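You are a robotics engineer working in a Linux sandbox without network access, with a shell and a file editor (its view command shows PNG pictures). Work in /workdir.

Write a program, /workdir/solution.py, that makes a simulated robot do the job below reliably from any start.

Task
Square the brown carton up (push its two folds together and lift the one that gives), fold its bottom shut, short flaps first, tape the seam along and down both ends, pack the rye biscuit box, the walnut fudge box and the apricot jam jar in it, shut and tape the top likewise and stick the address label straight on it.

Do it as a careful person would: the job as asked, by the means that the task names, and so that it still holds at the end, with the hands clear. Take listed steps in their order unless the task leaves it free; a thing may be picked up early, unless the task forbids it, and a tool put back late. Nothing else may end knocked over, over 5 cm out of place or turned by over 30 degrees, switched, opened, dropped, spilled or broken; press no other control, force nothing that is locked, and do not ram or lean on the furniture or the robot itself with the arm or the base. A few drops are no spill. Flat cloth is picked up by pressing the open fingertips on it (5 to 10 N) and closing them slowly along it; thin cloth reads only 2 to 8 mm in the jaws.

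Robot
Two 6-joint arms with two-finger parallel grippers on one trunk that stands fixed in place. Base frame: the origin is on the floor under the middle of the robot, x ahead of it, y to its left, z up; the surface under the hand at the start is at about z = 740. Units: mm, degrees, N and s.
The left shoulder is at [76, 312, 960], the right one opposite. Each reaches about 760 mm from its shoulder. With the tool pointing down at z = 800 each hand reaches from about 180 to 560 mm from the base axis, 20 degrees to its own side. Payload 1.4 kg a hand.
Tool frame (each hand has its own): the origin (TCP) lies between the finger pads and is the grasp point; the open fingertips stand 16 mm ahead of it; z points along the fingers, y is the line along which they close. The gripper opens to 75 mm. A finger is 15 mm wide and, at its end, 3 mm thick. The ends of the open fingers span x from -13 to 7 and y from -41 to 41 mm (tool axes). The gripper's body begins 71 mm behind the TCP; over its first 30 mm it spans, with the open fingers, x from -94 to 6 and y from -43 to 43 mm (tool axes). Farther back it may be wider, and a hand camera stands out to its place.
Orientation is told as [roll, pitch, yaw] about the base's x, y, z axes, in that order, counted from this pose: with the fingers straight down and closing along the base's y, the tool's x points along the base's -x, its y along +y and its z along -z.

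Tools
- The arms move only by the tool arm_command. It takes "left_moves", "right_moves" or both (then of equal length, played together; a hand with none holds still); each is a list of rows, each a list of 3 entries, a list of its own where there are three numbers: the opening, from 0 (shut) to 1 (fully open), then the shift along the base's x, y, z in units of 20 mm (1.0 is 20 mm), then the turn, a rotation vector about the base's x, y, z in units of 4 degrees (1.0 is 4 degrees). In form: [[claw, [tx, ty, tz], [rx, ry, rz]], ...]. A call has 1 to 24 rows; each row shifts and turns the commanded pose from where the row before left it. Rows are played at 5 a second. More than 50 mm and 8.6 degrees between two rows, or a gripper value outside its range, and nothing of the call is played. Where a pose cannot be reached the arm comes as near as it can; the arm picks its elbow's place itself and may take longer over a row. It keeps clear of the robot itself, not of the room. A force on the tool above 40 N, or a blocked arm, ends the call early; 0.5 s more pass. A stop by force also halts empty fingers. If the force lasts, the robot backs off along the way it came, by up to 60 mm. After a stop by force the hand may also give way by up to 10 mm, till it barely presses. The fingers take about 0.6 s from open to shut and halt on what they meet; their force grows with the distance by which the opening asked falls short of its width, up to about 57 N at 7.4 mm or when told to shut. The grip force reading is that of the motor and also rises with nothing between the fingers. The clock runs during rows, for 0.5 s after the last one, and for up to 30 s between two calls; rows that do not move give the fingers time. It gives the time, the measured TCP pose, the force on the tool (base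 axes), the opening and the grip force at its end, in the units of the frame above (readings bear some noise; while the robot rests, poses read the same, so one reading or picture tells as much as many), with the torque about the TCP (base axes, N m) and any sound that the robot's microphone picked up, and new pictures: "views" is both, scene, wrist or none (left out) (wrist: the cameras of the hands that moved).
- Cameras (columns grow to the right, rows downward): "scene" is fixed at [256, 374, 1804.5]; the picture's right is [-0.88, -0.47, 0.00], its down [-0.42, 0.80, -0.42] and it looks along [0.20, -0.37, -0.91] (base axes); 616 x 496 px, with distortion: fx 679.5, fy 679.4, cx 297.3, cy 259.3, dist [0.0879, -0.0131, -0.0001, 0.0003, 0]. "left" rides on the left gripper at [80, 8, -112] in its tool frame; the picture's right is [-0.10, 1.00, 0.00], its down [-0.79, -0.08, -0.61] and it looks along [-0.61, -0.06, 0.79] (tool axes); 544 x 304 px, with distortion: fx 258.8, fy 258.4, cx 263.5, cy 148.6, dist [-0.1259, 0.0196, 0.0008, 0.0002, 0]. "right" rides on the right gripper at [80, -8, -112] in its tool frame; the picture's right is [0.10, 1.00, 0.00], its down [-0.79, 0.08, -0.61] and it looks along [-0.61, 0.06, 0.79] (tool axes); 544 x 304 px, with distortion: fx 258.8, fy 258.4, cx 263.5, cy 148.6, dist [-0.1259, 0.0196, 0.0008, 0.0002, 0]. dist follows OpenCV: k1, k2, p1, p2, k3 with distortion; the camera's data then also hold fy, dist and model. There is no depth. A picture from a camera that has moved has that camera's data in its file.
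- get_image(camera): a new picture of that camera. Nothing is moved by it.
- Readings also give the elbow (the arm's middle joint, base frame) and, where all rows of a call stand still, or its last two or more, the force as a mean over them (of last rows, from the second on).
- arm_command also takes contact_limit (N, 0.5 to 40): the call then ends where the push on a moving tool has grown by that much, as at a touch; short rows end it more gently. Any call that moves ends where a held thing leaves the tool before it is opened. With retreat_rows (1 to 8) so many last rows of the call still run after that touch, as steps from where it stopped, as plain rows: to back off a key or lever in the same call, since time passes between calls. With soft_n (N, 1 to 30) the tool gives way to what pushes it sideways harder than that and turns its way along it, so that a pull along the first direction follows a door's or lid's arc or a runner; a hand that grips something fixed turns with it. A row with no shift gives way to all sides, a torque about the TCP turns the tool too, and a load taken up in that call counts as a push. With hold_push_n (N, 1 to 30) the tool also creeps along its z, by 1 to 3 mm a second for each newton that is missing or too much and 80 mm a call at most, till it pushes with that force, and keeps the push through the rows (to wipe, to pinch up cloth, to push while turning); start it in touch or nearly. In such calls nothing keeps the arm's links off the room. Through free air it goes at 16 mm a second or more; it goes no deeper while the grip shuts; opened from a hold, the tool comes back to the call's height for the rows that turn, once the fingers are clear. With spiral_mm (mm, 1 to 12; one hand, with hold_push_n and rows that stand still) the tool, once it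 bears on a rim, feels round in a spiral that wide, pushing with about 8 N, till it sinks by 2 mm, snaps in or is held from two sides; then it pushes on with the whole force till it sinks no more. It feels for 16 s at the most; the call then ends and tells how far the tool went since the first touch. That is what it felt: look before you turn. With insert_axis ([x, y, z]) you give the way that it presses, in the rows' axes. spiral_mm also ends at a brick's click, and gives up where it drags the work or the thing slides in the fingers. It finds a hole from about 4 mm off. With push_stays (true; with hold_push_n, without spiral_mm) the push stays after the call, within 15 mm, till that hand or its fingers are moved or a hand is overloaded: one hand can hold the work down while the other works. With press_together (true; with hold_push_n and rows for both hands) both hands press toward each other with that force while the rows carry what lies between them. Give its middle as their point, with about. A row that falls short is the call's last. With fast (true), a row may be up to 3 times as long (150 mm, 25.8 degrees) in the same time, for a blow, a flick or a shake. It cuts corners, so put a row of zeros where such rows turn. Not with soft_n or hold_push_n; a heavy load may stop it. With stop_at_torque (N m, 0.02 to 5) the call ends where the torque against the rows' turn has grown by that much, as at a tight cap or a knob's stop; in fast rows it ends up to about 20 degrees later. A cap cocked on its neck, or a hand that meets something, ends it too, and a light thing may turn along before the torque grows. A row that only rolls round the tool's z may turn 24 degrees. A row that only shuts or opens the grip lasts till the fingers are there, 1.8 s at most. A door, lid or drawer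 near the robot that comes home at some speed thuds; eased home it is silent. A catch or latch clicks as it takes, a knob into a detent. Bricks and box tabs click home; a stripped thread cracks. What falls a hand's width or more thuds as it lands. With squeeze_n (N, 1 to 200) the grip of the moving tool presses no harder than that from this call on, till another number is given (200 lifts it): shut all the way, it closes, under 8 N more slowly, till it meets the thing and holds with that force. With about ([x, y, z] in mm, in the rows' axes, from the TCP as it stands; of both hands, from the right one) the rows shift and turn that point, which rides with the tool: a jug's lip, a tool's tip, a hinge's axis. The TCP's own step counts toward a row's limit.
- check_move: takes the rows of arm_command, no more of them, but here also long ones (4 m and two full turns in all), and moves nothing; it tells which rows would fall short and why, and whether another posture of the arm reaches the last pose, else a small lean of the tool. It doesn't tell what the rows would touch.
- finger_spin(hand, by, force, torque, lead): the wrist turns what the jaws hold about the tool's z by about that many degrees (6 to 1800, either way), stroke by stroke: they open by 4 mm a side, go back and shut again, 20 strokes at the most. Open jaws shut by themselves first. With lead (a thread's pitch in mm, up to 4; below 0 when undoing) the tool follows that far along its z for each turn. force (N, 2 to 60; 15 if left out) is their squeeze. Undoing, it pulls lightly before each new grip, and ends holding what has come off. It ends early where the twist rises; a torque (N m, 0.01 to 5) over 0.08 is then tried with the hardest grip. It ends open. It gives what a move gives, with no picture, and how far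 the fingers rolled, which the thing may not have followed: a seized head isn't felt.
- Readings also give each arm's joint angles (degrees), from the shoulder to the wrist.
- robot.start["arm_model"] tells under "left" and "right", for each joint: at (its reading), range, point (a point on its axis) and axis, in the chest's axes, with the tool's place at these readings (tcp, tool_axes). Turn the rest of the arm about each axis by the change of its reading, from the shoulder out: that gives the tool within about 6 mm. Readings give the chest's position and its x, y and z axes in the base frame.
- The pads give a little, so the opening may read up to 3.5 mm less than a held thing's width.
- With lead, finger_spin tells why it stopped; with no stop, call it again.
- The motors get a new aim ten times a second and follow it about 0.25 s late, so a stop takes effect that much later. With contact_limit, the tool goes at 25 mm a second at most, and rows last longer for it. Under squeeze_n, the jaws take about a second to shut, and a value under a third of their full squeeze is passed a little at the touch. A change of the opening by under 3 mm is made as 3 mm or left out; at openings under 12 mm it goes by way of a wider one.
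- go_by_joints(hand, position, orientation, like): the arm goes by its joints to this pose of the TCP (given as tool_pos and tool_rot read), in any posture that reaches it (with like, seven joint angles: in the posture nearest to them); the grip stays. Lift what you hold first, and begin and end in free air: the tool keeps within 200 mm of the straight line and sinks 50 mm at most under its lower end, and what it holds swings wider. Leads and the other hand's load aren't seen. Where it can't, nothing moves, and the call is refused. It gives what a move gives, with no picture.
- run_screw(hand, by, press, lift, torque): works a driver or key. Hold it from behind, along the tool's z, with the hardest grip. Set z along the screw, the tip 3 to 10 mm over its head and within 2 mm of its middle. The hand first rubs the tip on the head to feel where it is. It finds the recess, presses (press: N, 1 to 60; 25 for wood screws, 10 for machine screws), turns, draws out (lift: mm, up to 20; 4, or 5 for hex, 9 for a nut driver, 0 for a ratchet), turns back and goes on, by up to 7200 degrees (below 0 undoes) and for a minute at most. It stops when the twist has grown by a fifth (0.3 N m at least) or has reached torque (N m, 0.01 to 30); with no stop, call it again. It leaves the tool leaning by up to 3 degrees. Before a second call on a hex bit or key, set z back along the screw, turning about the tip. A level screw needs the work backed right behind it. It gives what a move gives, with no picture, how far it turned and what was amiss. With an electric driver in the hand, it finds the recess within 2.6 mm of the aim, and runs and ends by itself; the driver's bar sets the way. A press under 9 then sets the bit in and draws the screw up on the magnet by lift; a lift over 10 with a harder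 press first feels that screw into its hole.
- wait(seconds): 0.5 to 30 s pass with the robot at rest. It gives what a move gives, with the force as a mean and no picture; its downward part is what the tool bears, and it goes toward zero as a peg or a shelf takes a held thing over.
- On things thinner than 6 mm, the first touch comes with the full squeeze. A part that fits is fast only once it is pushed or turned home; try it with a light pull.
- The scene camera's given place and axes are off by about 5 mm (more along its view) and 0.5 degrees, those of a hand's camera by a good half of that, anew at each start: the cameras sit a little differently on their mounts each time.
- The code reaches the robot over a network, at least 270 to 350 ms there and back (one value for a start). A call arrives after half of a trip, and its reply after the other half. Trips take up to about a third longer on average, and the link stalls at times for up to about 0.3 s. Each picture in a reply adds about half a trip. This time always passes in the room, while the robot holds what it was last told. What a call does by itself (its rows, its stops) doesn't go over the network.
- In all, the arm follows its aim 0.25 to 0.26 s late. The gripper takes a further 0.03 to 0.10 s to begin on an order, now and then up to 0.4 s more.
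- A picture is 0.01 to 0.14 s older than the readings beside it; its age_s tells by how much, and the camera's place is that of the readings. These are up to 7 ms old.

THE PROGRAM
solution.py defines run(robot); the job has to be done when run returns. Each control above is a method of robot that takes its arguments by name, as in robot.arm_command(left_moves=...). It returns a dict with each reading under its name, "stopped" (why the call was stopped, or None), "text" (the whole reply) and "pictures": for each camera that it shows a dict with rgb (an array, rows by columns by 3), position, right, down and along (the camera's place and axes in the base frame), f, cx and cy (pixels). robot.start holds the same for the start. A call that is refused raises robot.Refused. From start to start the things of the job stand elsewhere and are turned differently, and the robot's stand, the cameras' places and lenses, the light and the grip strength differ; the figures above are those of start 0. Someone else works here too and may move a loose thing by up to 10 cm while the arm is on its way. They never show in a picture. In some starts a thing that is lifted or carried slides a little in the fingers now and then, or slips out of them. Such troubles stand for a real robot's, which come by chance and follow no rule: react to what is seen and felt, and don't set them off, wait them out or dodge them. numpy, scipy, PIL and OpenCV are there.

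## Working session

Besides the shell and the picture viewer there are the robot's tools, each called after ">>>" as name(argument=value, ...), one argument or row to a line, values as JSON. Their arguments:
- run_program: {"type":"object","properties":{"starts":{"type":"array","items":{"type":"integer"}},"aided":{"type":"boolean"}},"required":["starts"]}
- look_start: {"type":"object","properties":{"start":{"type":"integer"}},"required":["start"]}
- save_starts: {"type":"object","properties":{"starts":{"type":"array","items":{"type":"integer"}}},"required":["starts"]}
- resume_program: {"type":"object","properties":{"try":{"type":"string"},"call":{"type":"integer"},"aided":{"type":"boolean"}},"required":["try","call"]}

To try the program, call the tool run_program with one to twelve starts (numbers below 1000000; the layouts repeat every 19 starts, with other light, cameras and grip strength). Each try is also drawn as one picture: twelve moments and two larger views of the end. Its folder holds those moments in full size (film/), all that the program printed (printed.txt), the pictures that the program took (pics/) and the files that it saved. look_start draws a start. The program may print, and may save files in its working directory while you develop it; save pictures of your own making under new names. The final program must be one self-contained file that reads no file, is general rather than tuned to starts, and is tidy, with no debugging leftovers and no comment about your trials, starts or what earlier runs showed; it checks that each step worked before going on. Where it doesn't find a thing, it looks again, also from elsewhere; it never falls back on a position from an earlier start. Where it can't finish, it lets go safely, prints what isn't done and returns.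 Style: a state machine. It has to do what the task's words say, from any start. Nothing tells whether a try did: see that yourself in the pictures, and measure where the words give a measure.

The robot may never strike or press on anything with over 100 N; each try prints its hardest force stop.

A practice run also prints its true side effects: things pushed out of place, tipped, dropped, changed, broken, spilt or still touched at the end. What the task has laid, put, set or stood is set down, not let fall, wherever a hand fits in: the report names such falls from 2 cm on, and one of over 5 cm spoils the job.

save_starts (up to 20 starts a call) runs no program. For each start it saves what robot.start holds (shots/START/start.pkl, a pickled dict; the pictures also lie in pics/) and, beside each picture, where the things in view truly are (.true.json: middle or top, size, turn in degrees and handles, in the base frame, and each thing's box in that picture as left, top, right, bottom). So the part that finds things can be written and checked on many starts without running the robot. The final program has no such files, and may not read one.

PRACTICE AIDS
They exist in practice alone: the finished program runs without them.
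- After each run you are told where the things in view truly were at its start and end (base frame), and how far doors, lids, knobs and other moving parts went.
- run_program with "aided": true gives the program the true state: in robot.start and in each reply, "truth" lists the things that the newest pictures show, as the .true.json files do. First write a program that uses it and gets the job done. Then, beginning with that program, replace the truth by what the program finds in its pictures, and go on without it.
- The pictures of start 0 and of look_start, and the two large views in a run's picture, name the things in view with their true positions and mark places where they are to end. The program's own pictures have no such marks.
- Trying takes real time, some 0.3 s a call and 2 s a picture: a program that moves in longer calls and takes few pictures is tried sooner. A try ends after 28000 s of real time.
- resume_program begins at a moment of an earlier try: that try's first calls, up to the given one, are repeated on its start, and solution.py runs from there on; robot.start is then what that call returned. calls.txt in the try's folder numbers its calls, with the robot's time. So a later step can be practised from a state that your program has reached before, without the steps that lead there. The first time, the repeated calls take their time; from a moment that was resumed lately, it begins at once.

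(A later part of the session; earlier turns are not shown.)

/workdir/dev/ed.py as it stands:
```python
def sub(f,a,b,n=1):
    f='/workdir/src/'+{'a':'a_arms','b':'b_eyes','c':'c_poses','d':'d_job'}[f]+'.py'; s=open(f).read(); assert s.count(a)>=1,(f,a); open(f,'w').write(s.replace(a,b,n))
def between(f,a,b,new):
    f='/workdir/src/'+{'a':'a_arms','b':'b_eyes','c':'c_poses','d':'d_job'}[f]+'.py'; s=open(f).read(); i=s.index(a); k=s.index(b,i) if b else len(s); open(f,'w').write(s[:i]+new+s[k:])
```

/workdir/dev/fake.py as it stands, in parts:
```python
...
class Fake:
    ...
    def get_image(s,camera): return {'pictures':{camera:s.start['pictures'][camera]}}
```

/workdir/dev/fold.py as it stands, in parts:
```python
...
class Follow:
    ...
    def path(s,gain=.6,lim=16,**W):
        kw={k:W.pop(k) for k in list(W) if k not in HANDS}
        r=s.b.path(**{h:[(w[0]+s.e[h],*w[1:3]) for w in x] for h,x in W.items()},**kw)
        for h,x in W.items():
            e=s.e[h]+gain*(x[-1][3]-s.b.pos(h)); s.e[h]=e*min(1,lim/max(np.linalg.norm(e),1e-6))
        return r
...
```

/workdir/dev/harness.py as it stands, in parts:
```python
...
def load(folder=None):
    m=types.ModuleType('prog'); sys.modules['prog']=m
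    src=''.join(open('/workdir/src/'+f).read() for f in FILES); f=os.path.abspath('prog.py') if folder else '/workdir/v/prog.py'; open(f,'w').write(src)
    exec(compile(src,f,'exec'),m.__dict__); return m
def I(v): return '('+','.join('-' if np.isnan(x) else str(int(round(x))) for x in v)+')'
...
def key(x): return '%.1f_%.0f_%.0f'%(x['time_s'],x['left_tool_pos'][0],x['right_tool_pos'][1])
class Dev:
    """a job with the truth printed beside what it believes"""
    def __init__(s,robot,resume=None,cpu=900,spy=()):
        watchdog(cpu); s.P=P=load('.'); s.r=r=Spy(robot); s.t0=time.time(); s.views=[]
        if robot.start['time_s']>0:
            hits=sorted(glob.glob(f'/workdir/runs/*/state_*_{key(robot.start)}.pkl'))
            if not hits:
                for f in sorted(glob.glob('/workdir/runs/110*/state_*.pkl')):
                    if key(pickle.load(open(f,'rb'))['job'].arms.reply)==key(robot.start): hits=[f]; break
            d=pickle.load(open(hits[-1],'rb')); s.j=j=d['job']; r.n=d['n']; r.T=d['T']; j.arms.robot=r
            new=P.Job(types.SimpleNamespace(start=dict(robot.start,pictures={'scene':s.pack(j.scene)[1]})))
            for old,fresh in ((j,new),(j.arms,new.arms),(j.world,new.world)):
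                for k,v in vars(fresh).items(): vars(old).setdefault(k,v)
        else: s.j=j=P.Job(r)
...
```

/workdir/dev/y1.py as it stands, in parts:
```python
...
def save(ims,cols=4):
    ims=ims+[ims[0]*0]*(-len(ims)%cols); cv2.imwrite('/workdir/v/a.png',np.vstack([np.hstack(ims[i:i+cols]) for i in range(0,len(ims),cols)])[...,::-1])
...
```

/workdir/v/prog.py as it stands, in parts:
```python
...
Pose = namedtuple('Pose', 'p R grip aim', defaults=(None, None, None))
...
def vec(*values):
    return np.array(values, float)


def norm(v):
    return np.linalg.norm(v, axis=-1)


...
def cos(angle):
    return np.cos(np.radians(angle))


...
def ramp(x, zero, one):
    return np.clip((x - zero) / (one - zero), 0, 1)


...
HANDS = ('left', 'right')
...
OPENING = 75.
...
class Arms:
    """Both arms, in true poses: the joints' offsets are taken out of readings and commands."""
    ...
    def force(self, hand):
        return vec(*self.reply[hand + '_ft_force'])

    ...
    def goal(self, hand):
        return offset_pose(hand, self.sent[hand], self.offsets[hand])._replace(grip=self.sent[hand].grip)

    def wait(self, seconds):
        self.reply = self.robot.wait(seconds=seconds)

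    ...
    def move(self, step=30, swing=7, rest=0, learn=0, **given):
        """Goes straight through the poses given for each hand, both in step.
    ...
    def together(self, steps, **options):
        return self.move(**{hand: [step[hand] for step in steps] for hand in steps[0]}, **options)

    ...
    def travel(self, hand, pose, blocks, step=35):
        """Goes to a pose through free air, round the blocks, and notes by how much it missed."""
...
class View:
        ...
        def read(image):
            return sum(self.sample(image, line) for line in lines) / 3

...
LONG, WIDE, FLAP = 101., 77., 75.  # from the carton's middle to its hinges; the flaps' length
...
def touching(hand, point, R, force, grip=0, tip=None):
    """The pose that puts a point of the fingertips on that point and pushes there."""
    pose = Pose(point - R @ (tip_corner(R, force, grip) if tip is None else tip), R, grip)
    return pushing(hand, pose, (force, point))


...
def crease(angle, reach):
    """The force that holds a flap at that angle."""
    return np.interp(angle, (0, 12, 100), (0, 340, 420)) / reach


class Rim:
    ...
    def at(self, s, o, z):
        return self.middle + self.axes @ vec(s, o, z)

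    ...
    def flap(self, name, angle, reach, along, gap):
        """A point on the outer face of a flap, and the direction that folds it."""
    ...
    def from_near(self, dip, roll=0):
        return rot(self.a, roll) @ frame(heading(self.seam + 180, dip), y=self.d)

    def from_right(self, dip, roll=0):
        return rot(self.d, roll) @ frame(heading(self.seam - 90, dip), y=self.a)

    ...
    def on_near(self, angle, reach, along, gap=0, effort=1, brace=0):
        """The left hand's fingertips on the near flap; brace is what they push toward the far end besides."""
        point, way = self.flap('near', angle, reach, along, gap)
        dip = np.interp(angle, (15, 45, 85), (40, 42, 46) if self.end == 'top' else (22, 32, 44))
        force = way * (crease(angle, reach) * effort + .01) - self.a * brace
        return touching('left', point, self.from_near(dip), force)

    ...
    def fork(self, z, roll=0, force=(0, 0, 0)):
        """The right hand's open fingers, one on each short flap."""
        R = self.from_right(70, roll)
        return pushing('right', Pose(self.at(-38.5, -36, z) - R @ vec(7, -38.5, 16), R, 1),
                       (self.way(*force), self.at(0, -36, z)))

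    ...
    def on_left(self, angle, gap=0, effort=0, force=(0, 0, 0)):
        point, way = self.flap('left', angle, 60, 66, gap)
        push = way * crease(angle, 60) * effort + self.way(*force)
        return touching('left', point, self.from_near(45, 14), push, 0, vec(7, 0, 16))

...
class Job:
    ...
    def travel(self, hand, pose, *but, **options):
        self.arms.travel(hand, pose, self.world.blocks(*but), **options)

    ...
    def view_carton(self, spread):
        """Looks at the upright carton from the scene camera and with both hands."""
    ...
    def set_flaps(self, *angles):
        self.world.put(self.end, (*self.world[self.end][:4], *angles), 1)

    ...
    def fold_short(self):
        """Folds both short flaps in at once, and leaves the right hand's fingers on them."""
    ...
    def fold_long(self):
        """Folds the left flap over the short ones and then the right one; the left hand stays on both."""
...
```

>>> resume_program(
  try="110_start0",
  call=113,
  aided=true,
)

```text
start 0: the program ran to its end; ended at 355 s after 41 calls; force stops 0; side effects: parcel right bottom is still touched; picture: runs/111_start0/film.png
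truly, at the start (base frame, mm): brown carton middle [464.0, -26.0, 742.0], turned -94.0 degrees; rye biscuit box middle [474.0, 175.0, 760.0], turned -97.0 degrees; brown carton inside top [417.0, -23.0, 818.0], turned -94.0 degrees; walnut fudge box middle [352.0, 171.0, 758.0], turned -72.0 degrees; apricot jam jar middle [603.0, 167.0, 765.0], turned -63.0 degrees; address label middle [590.0, -358.0, 815.0], turned -83.0 degrees; brown carton back bottom flap middle [364.0, -169.0, 751.0], turned to 0.0 degrees (shut 90.0, open 0.0); brown carton back wall middle [455.0, -175.0, 751.0], turned to 178.0 degrees (shut 90.0, open 0.0); brown carton front bottom flap middle [373.0, -20.0, 742.0], turned to 0.0 degrees (shut 90.0, open 0.0); brown carton left bottom flap middle [379.0, 5.0, 748.0], turned to 0.0 degrees (shut 90.0, open 0.0); brown carton back top flap middle [546.0, -181.0, 751.0], turned to 0.0 degrees (shut 90.0, open 0.0); brown carton left wall middle [466.0, 0.0, 748.0], turned to 2.0 degrees (shut 90.0, open 0.0); brown carton front top flap middle [555.0, -31.0, 742.0], turned to 0.0 degrees (shut 90.0, open 0.0); brown carton left top flap middle [553.0, -6.0, 748.0], turned to 0.0 degrees (shut 90.0, open 0.0); label feeder middle [621.0, -355.0, 777.0], turned -83.0 degrees; red tape gun middle [463.0, -523.0, 769.0], turned 8.0 degrees
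truly, at the end (base frame, mm): brown carton middle [332.0, -59.0, 869.0], turned -40.0 degrees; rye biscuit box middle [474.0, 175.0, 760.0], turned -97.0 degrees; brown carton inside top [382.0, 0.0, 916.0], turned -40.0 degrees; walnut fudge box middle [351.0, 173.0, 758.0], turned -73.0 degrees; apricot jam jar middle [603.0, 167.0, 765.0], turned -63.0 degrees; address label middle [590.0, -358.0, 815.0], turned -83.0 degrees; brown carton right bottom flap middle [455.0, -62.0, 955.0], turned to 12.5 degrees (shut 90.0, open 0.0); brown carton left bottom flap middle [332.0, 40.0, 932.0], turned to 69.2 degrees (shut 90.0, open 0.0); brown carton right wall middle [461.0, -67.0, 869.0], turned to 88.2 degrees (shut 90.0, open 0.0); brown carton back bottom flap middle [437.0, 59.0, 960.0], turned to -6.2 degrees (shut 90.0, open 0.0); brown carton front bottom flap middle [328.0, -64.0, 959.0], turned to -10.5 degrees (shut 90.0, open 0.0); brown carton back wall middle [434.0, 56.0, 869.0], turned to 91.8 degrees (shut 90.0, open 0.0); brown carton left wall middle [305.0, 64.0, 869.0], turned to 88.2 degrees (shut 90.0, open 0.0); brown carton right top flap middle [461.0, -67.0, 781.0], turned to -0.0 degrees (shut 90.0, open 0.0); brown carton front top flap middle [334.0, -56.0, 778.0], turned to 4.9 degrees (shut 90.0, open 0.0); brown carton left top flap middle [306.0, 64.0, 781.0], turned to 1.4 degrees (shut 90.0, open 0.0)
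truly, parts that move: brown carton back bottom flap turns from 90 (shut) to 0 (open) degrees: 0 at the start, -36.4 to 28.3 on the way, -6.2 at the end; brown carton back wall turns from 90 (shut) to 0 (open) degrees: 178 at the start, 45 to 178 on the way, 91.8 at the end; brown carton front bottom flap turns from 90 (shut) to 0 (open) degrees: 0 at the start, -10.6 to 0.4 on the way, -10.5 at the end; brown carton left bottom flap turns from 90 (shut) to 0 (open) degrees: 0 at the start, -0.4 to 126.4 on the way, 69.2 at the end; brown carton back top flap turns from 90 (shut) to 0 (open) degrees: 0 at the start, -0.4 to 8.5 on the way, 0.4 at the end; brown carton left wall turns from 90 (shut) to 0 (open) degrees: 2 at the start, 2 to 135 on the way, 88.2 at the end; brown carton front top flap turns from 90 (shut) to 0 (open) degrees: 0 at the start, 0 to 4.9 on the way, 4.9 at the end; brown carton left top flap turns from 90 (shut) to 0 (open) degrees: 0 at the start, 0 to 5 on the way, 1.4 at the end
 [120] look bottom ok true(450,-39,150,1,0,0,-6,-11) err(12,7,0,1,0,-1,-1,0) s144/285 r73/162 l143/298
== 154 fold_long bot (42s)
```

```bash
cd /workdir; cat runs/111_start0/log.txt | cut -c1-200
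```

```text
114 fold_shor t300 |r (-27,-137,116) e(0,-3,2) F(3,-2,-3) g75  ## box(5,-13,0,1,0,0,-6,-11)
117 fold_shor t304 |l (119,118,106) e(0,3,-2) F(-2,1,0) g75  ## box(5,-13,0,1,0,0,-6,-11)
121 fold_shor t312 |l (148,-4,50) e(3,0,-3) F(-2,-1,1) g0  ## box(6,-12,0,1,0,0,-6,-11)
123 fold_shor t315 |r (-94,-12,71) e(-3,-6,1) F(4,-4,-1) g75  ## box(6,-12,0,1,0,0,-6,-11)
125 fold_shor t317 |l (121,0,53) e(1,3,-3) F(4,0,-1) g0 |r (-68,-7,69) e(-1,-4,1) F(-4,3,1) g75  ## box(6,-12,0,1,0,0,-6,-11)
127 fold_shor t320 |l (104,-2,50) e(4,3,-8) F(7,0,1) g0 |r (-56,-8,71) e(-16,-1,4) F(-2,-3,-3) g75  ## box(8,-13,0,0,14,11,-6,-11)
129 fold_shor t322 |l (83,-1,53) e(9,3,-12) F(7,0,-1) g0 |r (-64,-5,70) e(-18,1,3) F(-8,4,3) g75  ## box(-1,-11,0,-1,27,13,-6,-11)
131 fold_shor t324 |l (61,-1,40) e(4,2,-4) F(8,0,1) g0 |r (-68,-5,70) e(-15,0,3) F(0,-2,-3) g75  ## box(-6,-12,0,-2,52,12,-6,-11)
133 fold_shor t327 |l (46,4,7) e(-10,0,7) F(1,1,4) g0 |r (-73,-5,70) e(-8,-1,2) F(-3,1,0) g75  ## box(-5,-11,0,-2,100,6,-6,-11)
135 fold_shor t331 |l (100,3,36) e(1,2,-3) F(-2,-1,1) g0  ## box(0,-12,0,-2,52,2,-6,-11)
137 fold_shor t336 |l (95,12,-10) e(-15,-1,9) F(-1,0,4) g0  ## box(34,-11,0,-2,126,0,-6,-11)
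139 fold_shor t338 |l (92,11,-5) e(-9,1,4) F(1,0,2) g0 |r (-65,-34,79) e(0,-3,2) F(-4,2,1) g75  ## box(38,-13,-1,-1,120,-2,-6,-10)
141 fold_shor t341 |l (79,9,1) e(-5,0,1) F(0,0,3) g0 |r (-34,-38,78) e(-4,-2,3) F(0,-1,1) g75  ## box(29,-13,-2,-3,112,0,-6,-10)
143 fold_shor t343 |l (82,10,0) e(-5,0,0) F(-1,-1,1) g0 |r (-27,-37,70) e(-2,-2,3) F(1,-2,-2) g75  ## box(40,-12,-4,-3,110,0,-6,-10)
145 fold_shor t345 |l (87,11,-2) e(-5,1,1) F(-2,0,1) g0 |r (-22,-34,55) e(-1,-3,4) F(1,-1,-1) g75  ## box(55,-10,-5,-3,107,0,-6,-10)
147 fold_shor t348 |l (94,11,-7) e(-7,0,2) F(0,0,1) g0 |r (-26,-25,21) e(1,-3,2) F(-5,5,2) g75  ## box(55,-10,-5,-3,113,2,-6,-10)
149 fold_shor t350 |r (-12,-33,16) e(-1,-2,1) F(-5,5,1) g75  ## box(74,-9,-8,-3,109,2,-6,-10)
151 fold_shor t352 |r (-3,-41,5) e(-8,5,10) F(-5,3,12) g75  ## box(82,-13,-10,-2,105,11,-6,-10)
153 fold_shor t355 |l (94,8,33) e(1,1,-4) F(-3,0,1) g0  ## box(83,-14,-10,-2,69,12,-6,-10)
```

```bash
cd /workdir/dev; cat > e.py <<'EOF'
from ed import *
between('c','    def on_near(','    def fork(','''    def on_near(self, angle, along=0, gap=0, effort=1):
        """The left hand's fingertips on the near flap."""
        point, way = self.flap('near', angle, 63, along, gap)
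        dip = np.interp(angle, (15, 45, 85), (40, 42, 46) if self.end == 'top' else (22, 32, 44))
        return touching('left', point, self.from_near(dip), way * (crease(angle, 63) * effort + .01))

    def behind_near(self, gap, z=-18, force=0):
        """The left hand's fingertips behind the near wall, just under its hinge."""
        R = self.from_near(40 if self.end == 'top' else 22)
        return touching('left', self.at(LONG + 2 + gap, 0, z), R, -self.a * (force + .01))

    def on_far(self, angle, reach, along, gap=0, grip=1):
        """The far one of the right hand's open fingers on the far flap."""
        point, way = self.flap('far', angle, reach, along, gap)
        R = self.from_right(np.interp(angle, (0, 40, 90), (42, 50, 67)), np.interp(angle, (0, 60), (12, 20)))
        return touching('right', point, R, way * crease(angle, reach), grip, vec(7, -grip * OPENING / 2, 16))

    def folding_near(self, angle, gap=0):
        """The left hand folds the near flap; the right one backs the carton up, lower down on the far flap."""
        return {'left': self.on_near(angle, 0, gap), 'right': self.on_far(9 * min(angle / 12, cos(angle)), 50, 0, gap)}

    def folding_far(self, angle, gap=0):
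        """The right hand folds the far flap; the left one backs the carton up."""
        return {'left': self.behind_near(gap, force=crease(angle, 60) * cos(angle)),
                'right': self.on_far(angle, 60, np.interp(angle, (0, 90), (-10, -32)), gap, .5)}

''')
between('d','    def fold_short(','    def fold_long(','''    def fold_short(self):
        """Creases the near flap, folds the far one, lays the near one down and leaves the right hand on both."""
        arms = self.arms
        self.view_carton((8, 8, 6, 6, 3, 3, 5, 5))
        rim = self.rim()
        left, right = self.world[self.end][6:]
        for hand, pose in rim.folding_near(0, 24).items():
            self.travel(hand, pose)
        arms.together([rim.folding_near(0, 2)], step=6, learn=.7)
        for angles in ((6, 14), (24, 34), (46, 58), (76, 94)):
            arms.together([rim.folding_near(angle) for angle in angles], step=8, learn=.5)
        arms.trim = {hand: np.zeros(3) for hand in HANDS}
        arms.move(left=[rim.on_near(angle, effort=ramp(angle, 50, 95)) for angle in (75, 55, 40)]
                  + [rim.behind_near(16, 30), rim.behind_near(12)], step=12, learn=.7)
        arms.together([rim.folding_far(0, 8), rim.folding_far(0, 2)], step=8, learn=.6)
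        for angles in ((6, 14), (24, 34), (46, 58), (76, 92)):
            arms.together([rim.folding_far(angle) for angle in angles], step=8, learn=.5)
        arms.trim['left'] = np.zeros(3)
        arms.move(left=[rim.behind_near(12), rim.behind_near(12, 45), rim.on_near(42, 15, 6, 0)], step=12, learn=.7)
        arms.move(left=[rim.on_near(angle, 15, effort=.7 * ramp(angle, 50, 95)) for angle in (55, 70, 85, 92)], step=8)
        arms.move(right=[rim.on_far(92, 60, -32, 0, grip) for grip in (.6, .7, .8, .9, 1)], step=6)
        arms.trim['right'] = np.zeros(3)
        arms.move(right=[rim.fork(-6, 10, (0, 0, -6)), rim.fork(-8, 0, (0, 0, -12))], step=6)
        arms.move(left=rim.on_near(85, 15, 30, 0), step=8)
        self.set_flaps(95, 95, left, right)
        return 'fold_long'

''')
EOF
python e.py; cd ..; cat > solution.py <<'EOF'
import sys; sys.path.insert(0,'/workdir/dev')
from harness import *
def run(robot): Dev(robot,spy=('fold_short','fold_long','tape')).run(most=6)
EOF
```

```text
(no output)
```

>>> resume_program(
  try="110_start0",
  call=113,
  aided=true,
)

```text
start 0: the program ran to its end; ended at 489 s after 125 calls; force stops 0; side effects: parcel is still touched; parcel left bottom is still touched; parcel front bottom is still touched; parcel gun is still touched; parcel back bottom is still touched; picture: runs/112_start0/film.png
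truly, at the start (base frame, mm): brown carton middle [464.0, -26.0, 742.0], turned -94.0 degrees; rye biscuit box middle [474.0, 175.0, 760.0], turned -97.0 degrees; brown carton inside top [417.0, -23.0, 818.0], turned -94.0 degrees; walnut fudge box middle [352.0, 171.0, 758.0], turned -72.0 degrees; apricot jam jar middle [603.0, 167.0, 765.0], turned -63.0 degrees; address label middle [590.0, -358.0, 815.0], turned -83.0 degrees; brown carton back bottom flap middle [364.0, -169.0, 751.0], turned to 0.0 degrees (shut 90.0, open 0.0); brown carton back wall middle [455.0, -175.0, 751.0], turned to 178.0 degrees (shut 90.0, open 0.0); brown carton front bottom flap middle [373.0, -20.0, 742.0], turned to 0.0 degrees (shut 90.0, open 0.0); brown carton left bottom flap middle [379.0, 5.0, 748.0], turned to 0.0 degrees (shut 90.0, open 0.0); brown carton back top flap middle [546.0, -181.0, 751.0], turned to 0.0 degrees (shut 90.0, open 0.0); brown carton left wall middle [466.0, 0.0, 748.0], turned to 2.0 degrees (shut 90.0, open 0.0); brown carton front top flap middle [555.0, -31.0, 742.0], turned to 0.0 degrees (shut 90.0, open 0.0); brown carton left top flap middle [553.0, -6.0, 748.0], turned to 0.0 degrees (shut 90.0, open 0.0); label feeder middle [621.0, -355.0, 777.0], turned -83.0 degrees; red tape gun middle [463.0, -523.0, 769.0], turned 8.0 degrees
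truly, at the end (base frame, mm): brown carton middle [404.0, -19.0, 870.0], turned -6.0 degrees; rye biscuit box middle [479.0, 189.0, 760.0], turned -101.0 degrees; brown carton inside top [411.0, 58.0, 917.0], turned -6.0 degrees; walnut fudge box middle [308.0, 187.0, 758.0], turned -100.0 degrees; apricot jam jar middle [603.0, 167.0, 765.0], turned -63.0 degrees; address label middle [590.0, -358.0, 815.0], turned -83.0 degrees; brown carton left bottom flap middle [351.0, 63.0, 915.0], turned to 95.8 degrees (shut 90.0, open 0.0); red tape gun middle [510.0, -93.0, 1049.0], turned -64.0 degrees; brown carton front bottom flap middle [401.0, -30.0, 960.0], turned to -16.9 degrees (shut 90.0, open 0.0); brown carton left wall middle [314.0, 69.0, 869.0], turned to 87.4 degrees (shut 90.0, open 0.0); brown carton back bottom flap middle [423.0, 102.0, 944.0], turned to 57.0 degrees (shut 90.0, open 0.0); brown carton right bottom flap middle [478.0, 52.0, 921.0], turned to 88.9 degrees (shut 90.0, open 0.0); brown carton back wall middle [427.0, 133.0, 870.0], turned to 92.6 degrees (shut 90.0, open 0.0); brown carton right wall middle [517.0, 46.0, 872.0], turned to 87.4 degrees (shut 90.0, open 0.0); brown carton front top flap middle [405.0, -16.0, 779.0], turned to 4.1 degrees (shut 90.0, open 0.0); brown carton left top flap middle [316.0, 69.0, 781.0], turned to 1.4 degrees (shut 90.0, open 0.0)
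truly, parts that move: brown carton back bottom flap turns from 90 (shut) to 0 (open) degrees: 0 at the start, -9.5 to 90.3 on the way, 57 at the end; brown carton back wall turns from 90 (shut) to 0 (open) degrees: 178 at the start, 87.6 to 178 on the way, 92.6 at the end; brown carton front bottom flap turns from 90 (shut) to 0 (open) degrees: 0 at the start, -16.9 to 1.9 on the way, -16.9 at the end; brown carton left bottom flap turns from 90 (shut) to 0 (open) degrees: 0 at the start, -0.4 to 142 on the way, 95.8 at the end; brown carton back top flap turns from 90 (shut) to 0 (open) degrees: 0 at the start, -0.8 to 5.8 on the way, 1.3 at the end; brown carton left wall turns from 90 (shut) to 0 (open) degrees: 2 at the start, 2 to 92.4 on the way, 87.4 at the end; brown carton front top flap turns from 90 (shut) to 0 (open) degrees: 0 at the start, 0 to 6.5 on the way, 4.1 at the end; brown carton left top flap turns from 90 (shut) to 0 (open) degrees: 0 at the start, 0 to 1.5 on the way, 1.4 at the end
 [120] look bottom ok true(450,-39,150,1,0,0,-6,-11) err(11,8,0,1,0,-1,0,0) s149/284 r81/168 l153/302
== 156 fold_long bot (43s)
 [179] look bottom ok true(447,-32,150,-2,81,88,32,-10) err(13,4,0,1,-31,-50,1,0) s92/197 l53/202 r23/58
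== 213 fetch_gun bot (101s)
 [216] look gun ok true(443,-539,34) err(13,2,3) r49/81 s5/22
== 223 tape bot (115s)
TROUBLE tape Trouble('the tape did not unroll') st=j.state; j.step(); s.keep()
 [238]  true(415,56,174,-3,96,89,57,-17) l(97,6,9)F(5,0,19) r(-57,-2,168)F(-13,3,-4)
```

```bash
cd /workdir; cat $(ls -d runs/* | tail -1)/log.txt | cut -c1-200
```

```text
114 fold_shor t301 |r (-27,-137,117) e(0,-3,3) F(-1,1,1) g75  ## box(5,-13,0,1,0,0,-6,-11)
117 fold_shor t304 |l (118,118,106) e(-1,3,-3) F(-4,2,1) g75  ## box(5,-13,0,1,0,0,-6,-11)
121 fold_shor t312 |l (148,-4,50) e(3,0,-3) F(0,1,1) g0  ## box(6,-12,0,1,0,0,-6,-11)
123 fold_shor t315 |r (-95,-12,72) e(-3,-5,2) F(0,0,1) g75  ## box(6,-12,0,1,0,0,-6,-11)
125 fold_shor t318 |l (121,-1,54) e(1,2,-2) F(2,0,0) g0 |r (-68,-5,69) e(-2,-3,2) F(2,-2,-1) g75  ## box(6,-11,0,0,0,0,-6,-11)
127 fold_shor t320 |l (105,-1,49) e(5,3,-8) F(5,0,2) g0 |r (-56,-8,70) e(-17,0,4) F(-2,-2,-2) g75  ## box(8,-13,-1,0,15,11,-6,-11)
129 fold_shor t322 |l (84,-1,52) e(10,2,-12) F(7,0,-2) g0 |r (-63,-6,69) e(-17,1,3) F(-6,2,0) g75  ## box(1,-12,-1,-1,28,12,-6,-11)
131 fold_shor t324 |l (62,-1,40) e(6,2,-3) F(9,1,3) g0 |r (-69,-6,68) e(-16,0,1) F(-5,1,-3) g75  ## box(-6,-13,-1,-1,52,12,-6,-11)
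133 fold_shor t327 |l (44,4,8) e(-11,-1,8) F(1,0,4) g0 |r (-73,-5,69) e(-8,-1,1) F(-4,2,1) g75  ## box(-4,-11,0,-1,98,5,-6,-11)
135 fold_shor t332 |l (135,4,-26) e(0,1,-2) F(0,0,2) g0  ## box(1,-12,0,-2,51,2,-6,-11)
137 fold_shor t335 |l (124,3,-23) e(0,1,0) F(3,0,1) g0 |r (-89,-20,76) e(-1,-3,0) F(-4,3,1) g37  ## box(14,-13,0,-2,51,2,-6,-11)
139 fold_shor t338 |l (120,3,-21) e(4,2,-9) F(3,-1,1) g0 |r (-67,-23,74) e(-17,1,2) F(-6,1,2) g37  ## box(11,-18,0,-11,51,12,-6,-11)
141 fold_shor t340 |l (122,3,-23) e(4,2,-9) F(2,0,0) g0 |r (-53,-23,70) e(-15,6,7) F(-5,1,6) g37  ## box(15,-20,0,-11,51,25,-6,-11)
143 fold_shor t342 |l (122,4,-24) e(2,2,-5) F(2,0,-1) g0 |r (-39,-23,54) e(-9,11,11) F(1,-2,7) g37  ## box(15,-21,0,-11,51,48,-10,-11)
145 fold_shor t344 |l (119,-3,-12) e(1,2,-5) F(0,1,-3) g0 |r (-36,-33,13) e(1,4,8) F(3,-2,3) g37  ## box(8,-22,-8,-3,51,102,-6,-10)
147 fold_shor t349 |l (74,14,60) e(0,1,-1) F(3,1,-1) g0  ## box(8,-22,-8,-3,51,102,-6,-10)
149 fold_shor t352 |l (48,19,7) e(-8,-2,8) F(0,0,3) g0  ## box(8,-22,-8,-2,98,102,-6,-10)
151 fold_shor t355 |r (-20,-36,18) e(-5,1,3) F(-5,3,3) g75  ## box(3,-24,-7,0,99,104,-6,-10)
153 fold_shor t358 |r (-21,-38,9) e(-25,7,11) F(-15,-4,10) g73  ## box(2,-25,-6,2,142,98,-6,-10)
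155 fold_shor t360 |l (60,17,35) e(12,4,-13) F(3,1,-4) g0  ## box(10,-23,-4,2,78,103,-6,-10)
157 fold_long t364 |l (140,88,70) e(-1,3,-1) F(0,0,1) g45  ## box(13,-25,-5,2,78,105,-6,-10)
159 fold_long t366 |l (92,83,50) e(0,2,-4) F(3,1,-1) g45  ## box(13,-25,-5,2,78,105,-6,-10)
161 fold_long t369 |l (91,78,51) e(0,-3,-4) F(1,-1,1) g3  ## box(13,-23,-4,0,78,105,-6,-10)
163 fold_long t372 |l (89,51,49) e(-1,-6,-2) F(3,1,0) g3  ## box(12,-26,-3,-3,78,105,19,-10)
165 fold_long t375 |l (87,33,37) e(-4,-8,0) F(4,-1,4) g3  ## box(10,-27,-3,-3,84,106,44,-10)
167 fold_long t380 |r (44,-136,50) e(-1,-3,5) F(-1,-1,2) g0  ## box(9,-21,-2,-3,84,104,45,-10)
169 fold_long t384 |l (92,48,39) e(-1,0,0) F(-1,0,-1) g3  ## box(11,-8,-1,-2,84,88,41,-10)
171 fold_long t386 |l (92,48,39) e(-1,0,0) F(0,0,-1) g23  ## box(11,-9,-1,-2,82,88,33,-10)
173 fold_long t388 |l (129,39,48) e(-1,1,-3) F(-3,-1,-1) g23  ## box(13,-8,0,-2,81,88,32,-10)
175 fold_long t392 |l (104,68,94) e(0,1,0) F(2,-1,-2) g0  ## box(13,-8,0,-2,81,88,32,-10)
180 fold_long t396 |l (73,67,76) e(2,0,-3) F(2,0,-1) g0 |r (49,-126,52) e(1,-4,3) F(0,-2,-1) g0  ## box(10,-10,0,-2,81,88,32,-10)
182 fold_long t398 |l (70,45,66) e(0,2,1) F(1,1,1) g0 |r (49,-106,51) e(1,-4,1) F(1,-2,0) g0  ## box(8,-15,0,-2,81,88,33,-9)
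184 fold_long t401 |l (72,28,43) e(-7,5,6) F(-2,2,4) g0 |r (49,-97,51) e(1,-6,-2) F(2,-5,0) g0  ## box(7,-13,2,-3,87,89,62,-1)
186 fold_long t403 |l (68,22,17) e(-13,-1,12) F(1,0,4) g0 |r (48,-97,51) e(1,-6,-2) F(0,-3,0) g0  ## box(7,-11,2,-3,90,90,90,-3)
188 fold_long t406 |l (71,22,10) e(-50,-9,39) F(-2,1,19) g0  ## box(7,-11,2,-3,90,90,90,-3)
190 fold_long t408 |l (72,13,11) e(-49,-9,39) F(0,1,18) g0  ## box(7,-11,2,-3,90,90,90,-3)
192 fold_long t410 |r (54,-83,55) e(1,-6,0) F(3,-4,0) g0  ## box(40,2,-14,-3,133,90,88,-6)
194 fold_long t412 |l (106,18,-17) e(-16,-6,11) F(-1,-2,6) g0  ## box(40,3,-14,-3,135,90,88,-6)
196 fold_long t414 |r (40,-51,55) e(2,-6,-1) F(2,-4,-1) g0  ## box(49,33,-7,-3,136,89,54,-4)
198 fold_long t416 |l (112,26,-23) e(-9,-1,6) F(-1,0,3) g0  ## box(48,34,-8,-3,137,89,54,-4)
200 fold_long t418 |r (13,-34,32) e(2,-8,1) F(3,-4,-1) g0  ## box(46,47,-2,-3,142,89,55,-4)
202 fold_long t420 |l (112,29,-24) e(-9,-2,5) F(1,0,2) g0  ## box(46,47,-2,-3,142,89,55,-4)
204 fold_long t422 |r (2,-23,22) e(2,-6,5) F(4,-4,0) g0  ## box(50,56,3,-3,141,89,55,2)
206 fold_long t424 |r (1,-31,12) e(0,-2,5) F(-2,2,3) g0  ## box(50,56,3,-3,141,89,55,0)
208 fold_long t429 |l (82,5,31) e(-2,5,2) F(2,3,0) g60  ## box(78,48,23,-3,85,89,52,-8)
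210 fold_long t432 |l (95,6,9) e(-27,0,20) F(2,0,21) g58  ## box(79,52,23,-2,96,89,57,-17)
212 fold_long t434 |r (-1,-70,97) e(-1,-1,-1) F(1,-1,-2) g0  ## box(79,52,23,-2,96,89,57,-17)
214 fetch_gun t439 |r (-206,-374,11) e(-1,-2,3) F(4,-3,0) g74 
218 fetch_gun t447 |r (-255,-481,-82) e(1,-2,1) F(0,0,0) g52 
219 fetch_gun t448 |r (-257,-479,-115) e(1,-3,4) F(0,-1,0) g52 
220 fetch_gun t451 |r (-257,-481,-158) e(1,-5,3) F(2,0,1) g52 
221 fetch_gun t452 |r (-257,-481,-158) e(1,-5,4) F(1,0,1) g52 
222 fetch_gun t454 |r (-259,-479,-159) e(-1,-6,3) F(1,-1,3) g22 
223 fetch_gun t458 |r (-254,-482,-16) e(3,-9,-4) F(0,0,-6) g22 
225 tape t466 |r (-137,2,219) e(2,-5,-19) F(-3,2,-3) g22  ## box(78,50,23,-2,96,89,57,-17) roller(-165,-151,29) off(10,-8,20)
227 tape t468 |r (-129,3,172) e(4,-8,-15) F(-2,1,-3) g22  ## box(78,50,23,-2,96,89,57,-17) roller(-159,-146,-17) off(9,-8,19)
229 tape t471 |r (-124,5,129) e(4,-8,-14) F(-1,0,-2) g22  ## box(78,50,23,-2,96,89,57,-17) roller(-155,-144,-59) off(8,-7,21)
231 tape t476 |r (-77,3,108) e(-4,-7,-10) F(-4,2,-4) g22  ## box(78,50,23,-2,96,89,57,-17) roller(-66,-121,-74) off(11,-6,20)
233 tape t480 |r (-88,7,144) e(3,-6,-15) F(1,0,-5) g22  ## box(78,50,23,-2,96,89,57,-17) roller(-95,-118,-43) off(10,-9,18)
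236 tape t488 |r (-57,-2,168) e(-32,-9,-2) F(-13,3,-4) g22  ## box(81,50,24,-3,96,89,57,-17) roller(-79,-132,-20) off(12,0,20)
```

```bash
cd /workdir; cat > solution.py <<'EOF'
import sys; sys.path.insert(0,'/workdir/dev')
from harness import *
def run(robot):
    D=Dev(robot,spy=('test',)); P=D.P; j=D.j; A=j.arms; W=j.world; r=D.r
    mv=P.Arms.move
    class Stop(Exception): pass
    def move(a,**k):
        o=mv(a,**k)
        if k.get('step')==6 and 'right' not in k and np.linalg.norm(a.goal('left').p-a.pose('left').p)>40: raise Stop
        return o
    P.Arms.move=move
    try: j.fold_long()
    except Stop: pass
    P.Arms.move=mv; j.state='test'; rim=j.rim()
    for f in ((0,0,-20),(0,2,-20),(0,2,-20),(0,4,-20),(0,4,-20),(0,7,-20),(0,7,-20),(0,0,-20),(3,0,-20),(3,0,-20),(-3,0,-20),(-3,0,-20)):
        A.move(left=rim.on_left(90,force=f),step=6,rest=8); r.get_image(camera='left')
EOF
```

```text
(no output)
```

>>> resume_program(
  try="112_start0",
  call=156,
  aided=true,
)

```text
start 0: the program crashed; ended at 361 s after 0 calls; force stops 0; side effects: parcel right bottom is still touched; picture: runs/113_start0/film.png
truly, at the start (base frame, mm): brown carton middle [464.0, -26.0, 742.0], turned -94.0 degrees; rye biscuit box middle [474.0, 175.0, 760.0], turned -97.0 degrees; brown carton inside top [417.0, -23.0, 818.0], turned -94.0 degrees; walnut fudge box middle [352.0, 171.0, 758.0], turned -72.0 degrees; apricot jam jar middle [603.0, 167.0, 765.0], turned -63.0 degrees; address label middle [590.0, -358.0, 815.0], turned -83.0 degrees; brown carton back bottom flap middle [364.0, -169.0, 751.0], turned to 0.0 degrees (shut 90.0, open 0.0); brown carton back wall middle [455.0, -175.0, 751.0], turned to 178.0 degrees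 (shut 90.0, open 0.0); brown carton front bottom flap middle [373.0, -20.0, 742.0], turned to 0.0 degrees (shut 90.0, open 0.0); brown carton left bottom flap middle [379.0, 5.0, 748.0], turned to 0.0 degrees (shut 90.0, open 0.0); brown carton back top flap middle [546.0, -181.0, 751.0], turned to 0.0 degrees (shut 90.0, open 0.0); brown carton left wall middle [466.0, 0.0, 748.0], turned to 2.0 degrees (shut 90.0, open 0.0); brown carton front top flap middle [555.0, -31.0, 742.0], turned to 0.0 degrees (shut 90.0, open 0.0); brown carton left top flap middle [553.0, -6.0, 748.0], turned to 0.0 degrees (shut 90.0, open 0.0); label feeder middle [621.0, -355.0, 777.0], turned -83.0 degrees; red tape gun middle [463.0, -523.0, 769.0], turned 8.0 degrees
truly, at the end (base frame, mm): brown carton middle [401.0, -111.0, 869.0], turned -34.0 degrees; rye biscuit box middle [474.0, 175.0, 760.0], turned -97.0 degrees; brown carton inside top [445.0, -48.0, 916.0], turned -34.0 degrees; walnut fudge box middle [352.0, 171.0, 758.0], turned -72.0 degrees; apricot jam jar middle [603.0, 167.0, 765.0], turned -63.0 degrees; address label middle [590.0, -358.0, 815.0], turned -83.0 degrees; brown carton left bottom flap middle [390.0, -9.0, 926.0], turned to 77.7 degrees (shut 90.0, open 0.0); brown carton right bottom flap middle [495.0, -84.0, 909.0], turned to 103.4 degrees (shut 90.0, open 0.0); brown carton front bottom flap middle [397.0, -117.0, 960.0], turned to -10.5 degrees (shut 90.0, open 0.0); brown carton back bottom flap middle [486.0, 22.0, 960.0], turned to -6.2 degrees (shut 90.0, open 0.0); brown carton left wall middle [358.0, 11.0, 869.0], turned to 92.1 degrees (shut 90.0, open 0.0); brown carton right wall middle [526.0, -104.0, 869.0], turned to 92.1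 degrees (shut 90.0, open 0.0); brown carton back wall middle [483.0, 19.0, 869.0], turned to 87.9 degrees (shut 90.0, open 0.0); brown carton front top flap middle [402.0, -110.0, 778.0], turned to 2.8 degrees (shut 90.0, open 0.0); brown carton right top flap middle [526.0, -104.0, 782.0], turned to -0.0 degrees (shut 90.0, open 0.0); brown carton left top flap middle [359.0, 11.0, 782.0], turned to 1.3 degrees (shut 90.0, open 0.0)
truly, parts that move: brown carton back bottom flap turns from 90 (shut) to 0 (open) degrees: 0 at the start, -9.5 to 0 on the way, -6.2 at the end; brown carton back wall turns from 90 (shut) to 0 (open) degrees: 178 at the start, 87.6 to 178 on the way, 87.9 at the end; brown carton front bottom flap turns from 90 (shut) to 0 (open) degrees: 0 at the start, -10.6 to 0 on the way, -10.5 at the end; brown carton left bottom flap turns from 90 (shut) to 0 (open) degrees: 0 at the start, -0.4 to 142 on the way, 77.7 at the end; brown carton back top flap turns from 90 (shut) to 0 (open) degrees: 0 at the start, -0.8 to 0.7 on the way, -0 at the end; brown carton left wall turns from 90 (shut) to 0 (open) degrees: 2 at the start, 2 to 92.4 on the way, 92.1 at the end; brown carton front top flap turns from 90 (shut) to 0 (open) degrees: 0 at the start, 0 to 6.5 on the way, 2.8 at the end; brown carton left top flap turns from 90 (shut) to 0 (open) degrees: 0 at the start, 0 to 1.4 on the way, 1.3 at the end
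Traceback (most recent call last):
  File "solution.py", line 4, in run
    D=Dev(robot,spy=('test',)); P=D.P; j=D.j; A=j.arms; W=j.world; r=D.r
  File "/workdir/dev/harness.py", line 56, in __init__
    d=pickle.load(open(hits[-1],'rb')); s.j=j=d['job']; r.n=d['n']; r.T=d['T']; j.arms.robot=r
                       ~~~~^^^^
IndexError: list index out of range
```

```bash
cd /workdir; d=$(ls -d runs/* | tail -1); tail -15 $d/log.txt | cut -c1-200; ls $d/pics | grep left.png | tail -13
```

```text
tail: cannot open 'runs/113_start0/log.txt' for reading: No such file or directory
```

```bash
cd /workdir; ls runs/112_start0/*.pkl; sed -n 152,158p runs/112_start0/calls.txt; tail -3 runs/113_start0/calls.txt
```

```text
runs/112_start0/state_156_360.3_407_-85.pkl
runs/112_start0/state_213_434.3_370_-99.pkl
runs/112_start0/state_223_457.5_371_-565.pkl
runs/112_start0/views.pkl
152 355.3 s get_image
153 357.5 s arm_command
154 357.9 s get_image
155 360.3 s arm_command
156 360.6 s get_image
157 363.8 s arm_command
158 364.1 s get_image
154 357.9 s get_image
155 360.3 s arm_command
156 360.6 s get_image
```

```bash
cd /workdir/dev; cat > e.py <<'EOF'
s=open('harness.py').read()
i=s.index("            hits=sorted(glob"); k=s.index("            d=pickle.load(open(hits")
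s=s[:i]+"""            num=lambda f:np.array([float(v) for v in f.split('_')[-3:]]); me=num(key(robot.start))
            hits=[f for f in sorted(glob.glob('/workdir/runs/*/state_*_*_*.pkl')) if (np.abs(num(f[:-4])-me)<(1.2,2.1,2.1)).all()]
            if not hits:
                for f in sorted(glob.glob('/workdir/runs/110*/state_*.pkl')):
                    if key(pickle.load(open(f,'rb'))['job'].arms.reply)==key(robot.start): hits=[f]; break
            hits.sort(key=lambda f:(f.split('/')[-2],os.path.getmtime(f)))
"""+s[k:]
open('harness.py','w').write(s)
EOF
python e.py
```

```text
(no output)
```

>>> resume_program(
  try="112_start0",
  call=156,
  aided=true,
)

```text
start 0: the program ran to its end; ended at 446 s after 54 calls; force stops 0; side effects: parcel back bottom is still touched; parcel front bottom is still touched; picture: runs/114_start0/film.png
truly, at the start (base frame, mm): brown carton middle [464.0, -26.0, 742.0], turned -94.0 degrees; rye biscuit box middle [474.0, 175.0, 760.0], turned -97.0 degrees; brown carton inside top [417.0, -23.0, 818.0], turned -94.0 degrees; walnut fudge box middle [352.0, 171.0, 758.0], turned -72.0 degrees; apricot jam jar middle [603.0, 167.0, 765.0], turned -63.0 degrees; address label middle [590.0, -358.0, 815.0], turned -83.0 degrees; brown carton back bottom flap middle [364.0, -169.0, 751.0], turned to 0.0 degrees (shut 90.0, open 0.0); brown carton back wall middle [455.0, -175.0, 751.0], turned to 178.0 degrees (shut 90.0, open 0.0); brown carton front bottom flap middle [373.0, -20.0, 742.0], turned to 0.0 degrees (shut 90.0, open 0.0); brown carton left bottom flap middle [379.0, 5.0, 748.0], turned to 0.0 degrees (shut 90.0, open 0.0); brown carton back top flap middle [546.0, -181.0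, 751.0], turned to 0.0 degrees (shut 90.0, open 0.0); brown carton left wall middle [466.0, 0.0, 748.0], turned to 2.0 degrees (shut 90.0, open 0.0); brown carton front top flap middle [555.0, -31.0, 742.0], turned to 0.0 degrees (shut 90.0, open 0.0); brown carton left top flap middle [553.0, -6.0, 748.0], turned to 0.0 degrees (shut 90.0, open 0.0); label feeder middle [621.0, -355.0, 777.0], turned -83.0 degrees; red tape gun middle [463.0, -523.0, 769.0], turned 8.0 degrees
truly, at the end (base frame, mm): brown carton middle [412.0, -98.0, 869.0], turned -28.0 degrees; rye biscuit box middle [474.0, 175.0, 760.0], turned -97.0 degrees; brown carton inside top [448.0, -30.0, 916.0], turned -28.0 degrees; walnut fudge box middle [352.0, 171.0, 758.0], turned -72.0 degrees; apricot jam jar middle [603.0, 167.0, 765.0], turned -63.0 degrees; address label middle [590.0, -358.0, 815.0], turned -83.0 degrees; brown carton left bottom flap middle [394.0, -3.0, 918.0], turned to 90.0 degrees (shut 90.0, open 0.0); brown carton front bottom flap middle [411.0, -100.0, 960.0], turned to -2.9 degrees (shut 90.0, open 0.0); brown carton back bottom flap middle [472.0, 0.0, 922.0], turned to 90.3 degrees (shut 90.0, open 0.0); brown carton left wall middle [361.0, 16.0, 869.0], turned to 87.4 degrees (shut 90.0, open 0.0); brown carton back wall middle [490.0, 34.0, 869.0], turned to 92.6 degrees (shut 90.0, open 0.0); brown carton right bottom flap middle [508.0, -61.0, 918.0], turned to 90.0 degrees (shut 90.0, open 0.0); brown carton left top flap middle [362.0, 16.0, 781.0], turned to 1.2 degrees (shut 90.0, open 0.0); brown carton right wall middle [541.0, -80.0, 869.0], turned to 87.4 degrees (shut 90.0, open 0.0); brown carton back top flap middle [489.0, 32.0, 778.0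], turned to 3.1 degrees (shut 90.0, open 0.0); brown carton front top flap middle [412.0, -97.0, 778.0], turned to 1.9 degrees (shut 90.0, open 0.0)
truly, parts that move: brown carton back bottom flap turns from 90 (shut) to 0 (open) degrees: 0 at the start, -6.3 to 90.3 on the way, 90.3 at the end; brown carton back wall turns from 90 (shut) to 0 (open) degrees: 178 at the start, 87.9 to 178 on the way, 92.6 at the end; brown carton front bottom flap turns from 90 (shut) to 0 (open) degrees: 0 at the start, -10.5 to 0 on the way, -2.9 at the end; brown carton left bottom flap turns from 90 (shut) to 0 (open) degrees: 0 at the start, 0 to 90 on the way, 90 at the end; brown carton back top flap turns from 90 (shut) to 0 (open) degrees: 0 at the start, 0 to 3.1 on the way, 3.1 at the end; brown carton left wall turns from 90 (shut) to 0 (open) degrees: 2 at the start, 2 to 92.1 on the way, 87.4 at the end; brown carton front top flap turns from 90 (shut) to 0 (open) degrees: 0 at the start, 0 to 3 on the way, 1.9 at the end; brown carton left top flap turns from 90 (shut) to 0 (open) degrees: 0 at the start, 0 to 1.3 on the way, 1.2 at the end
 [169] look bottom ok true(447,-33,149,-2,81,88,32,-10) err(13,5,0,1,-31,-59,1,0) s85/181 l49/196 r23/58
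```

```bash
cd /workdir; d=$(ls -d runs/* | tail -1); tail -15 $d/log.txt | cut -c1-200; ls $d/pics | grep left.png | tail -13
```

```text
172 fold_long t395 |l (73,28,44) e(-7,5,7) F(0,2,5) g0 |r (54,-97,54) e(0,-5,0) F(1,-4,-1) g0 
173 fold_long t397 |l (68,21,18) e(-12,-1,13) F(-1,0,6) g0 |r (55,-97,54) e(1,-5,0) F(-1,-1,0) g0 
174 fold_long t400 |l (69,23,10) e(-51,-7,39) F(-1,-1,19) g0 
175 test t402 |l (69,23,10) e(-51,-7,39) F(0,-1,18) g0  ## box(5,-10,3,-3,90,90,90,-2)
178 test t406 |l (68,27,9) e(-52,-9,39) F(0,0,18) g0  ## box(5,-10,3,-3,90,90,90,-3)
181 test t410 |l (68,27,9) e(-52,-9,39) F(1,-1,18) g0  ## box(5,-10,3,-3,90,90,90,-3)
184 test t414 |l (67,33,9) e(-53,-9,40) F(0,1,19) g0  ## box(5,-10,3,-3,90,90,90,-3)
187 test t417 |l (67,33,9) e(-53,-9,40) F(-1,0,19) g0  ## box(5,-10,3,-3,90,90,90,-3)
190 test t421 |l (66,43,9) e(-54,-7,40) F(-1,-1,19) g0  ## box(5,-10,3,-3,90,90,90,-3)
193 test t425 |l (66,43,9) e(-54,-7,40) F(-1,0,18) g0  ## box(5,-9,3,-3,90,90,90,-3)
196 test t430 |l (70,24,10) e(-51,-7,39) F(0,0,18) g0  ## box(5,-9,3,-3,90,90,90,-3)
199 test t434 |l (74,21,6) e(-57,-9,40) F(0,1,20) g0  ## box(5,-9,3,-3,90,90,90,-3)
202 test t437 |l (74,21,6) e(-57,-9,40) F(0,-1,19) g0  ## box(5,-9,3,-3,90,90,90,-3)
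205 test t441 |l (64,22,12) e(-46,-9,37) F(0,-1,17) g0  ## box(5,-9,3,-3,90,90,90,-3)
208 test t445 |l (64,22,12) e(-46,-9,37) F(0,-1,17) g0  ## box(5,-9,3,-3,90,90,90,-3)
207_left.png
216_left.png
219_left.png
222_left.png
225_left.png
228_left.png
231_left.png
234_left.png
237_left.png
240_left.png
243_left.png
246_left.png
249_left.png
```

```bash
cd /workdir; python - <<'EOF'
from PIL import Image
d='runs/114_start0/pics/'
ks=[216,231,234,240,246]
ims=[Image.open(f'{d}{k}_left.png') for k in ks]
import glob
ims.append(Image.open(sorted(glob.glob('runs/114_start0/film/*'))[-1]).crop((100,100,644,404)))
o=Image.new('RGB',(544*3,304*2))
for i,m in enumerate(ims): o.paste(m,(544*(i%3),304*(i//3)))
o.save('v/a.png')
EOF
```

```text
(no output)
```

View /workdir/v/a.png

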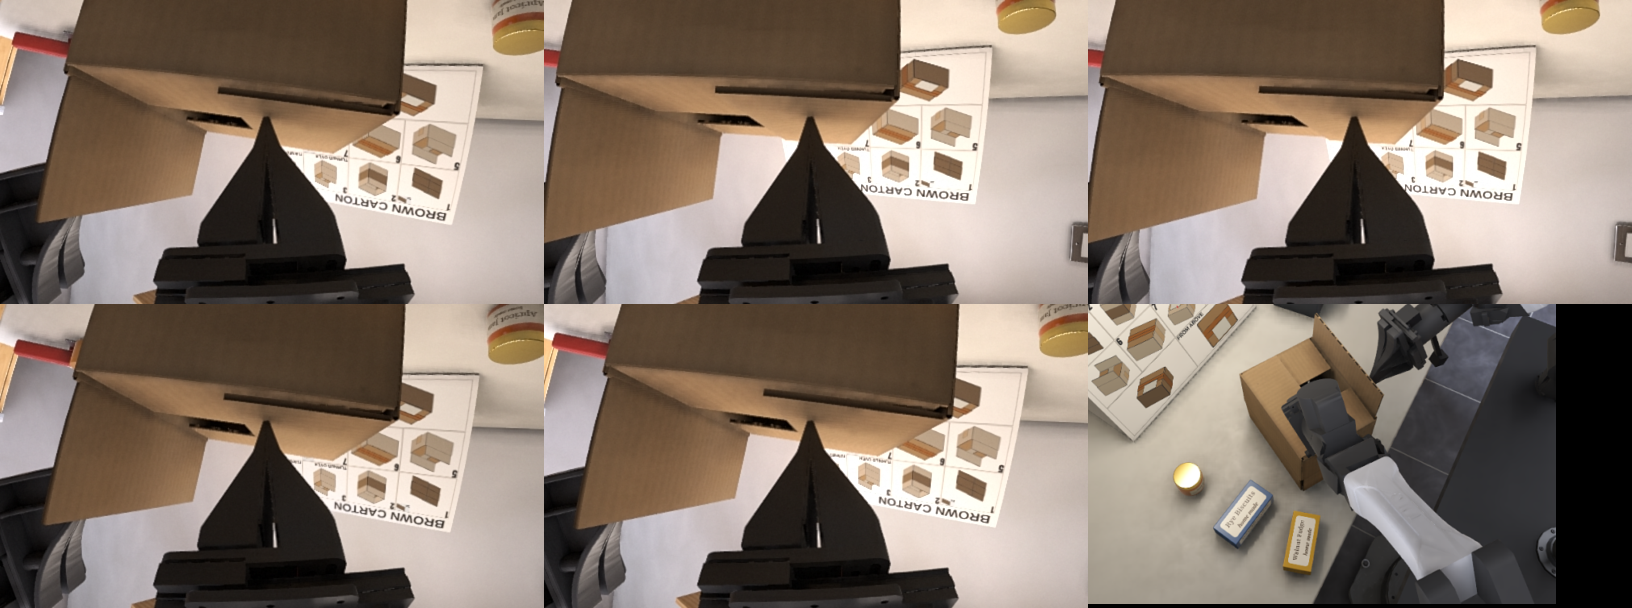

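```bash
cd /workdir; cat > solution.py <<'EOF'
import sys; sys.path.insert(0,'/workdir/dev')
from harness import *
def run(robot):
    D=Dev(robot); P=D.P; j=D.j; A=j.arms; W=j.world; r=D.r
    mv=P.Arms.move
    class Stop(Exception): pass
    def move(a,**k):
        o=mv(a,**k)
        if k.get('step')==6 and 'right' not in k and np.linalg.norm(a.goal('left').p-a.pose('left').p)>40: raise Stop
        return o
    P.Arms.move=move
    try: j.fold_long()
    except Stop: pass
    P.Arms.move=mv; j.state='test'; rim=j.rim()
    def pose(dip,grip,f,at=(55,40,2),roll=0):
        return P.touching('left',rim.at(*at),rim.from_near(dip,roll),rim.way(*f),grip,P.vec(7 if dip<88 else -3,0,16))
    def test(tag,dip,grip,F,at=(55,40,2),roll=0):
        A.move(left=pose(dip,grip,(0,0,-3),at,roll),step=10); A.move(left=pose(dip,grip,(0,0,-F),at,roll),step=8,rest=3)
        p0=A.pose('left').p; aim=pose(dip,grip,(0,0,-F),at,roll).aim; o=f'{tag} dip{dip} grip{grip} F{F}: miss{I((p0-aim)@rim.axes)}'
        for f in (3,0):
            g0=A.goal('left').p
            A.move(left=pose(dip,grip,(0,f,-F),at,roll),step=30); o+=f' | {f}N cmd{I((A.goal("left").p-g0)@rim.axes)} {I((A.pose("left").p-p0)@rim.axes)}'
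            A.wait(3); o+=I((A.pose('left').p-p0)@rim.axes)
        print(o,'F',I(A.force('left')@rim.axes)); A.move(left=pose(dip,grip,(0,0,-3),at,roll),step=10)
    test('flap',45,0,10); test('flap',45,0,20); test('flap',45,.3,20); test('flap',60,0,20); test('flap',75,0,20); test('flap',75,.3,20); test('flap',88,0,20)
    A.move(left=P.Pose(rim.at(55,40,110)),step=15)
    at=(260,-60,-182)
    j.travel('left',P.Pose(rim.at(260,-60,-100),rim.from_near(70),0))
    test('table',70,0,15,at)
EOF
```

```text
(no output)
```

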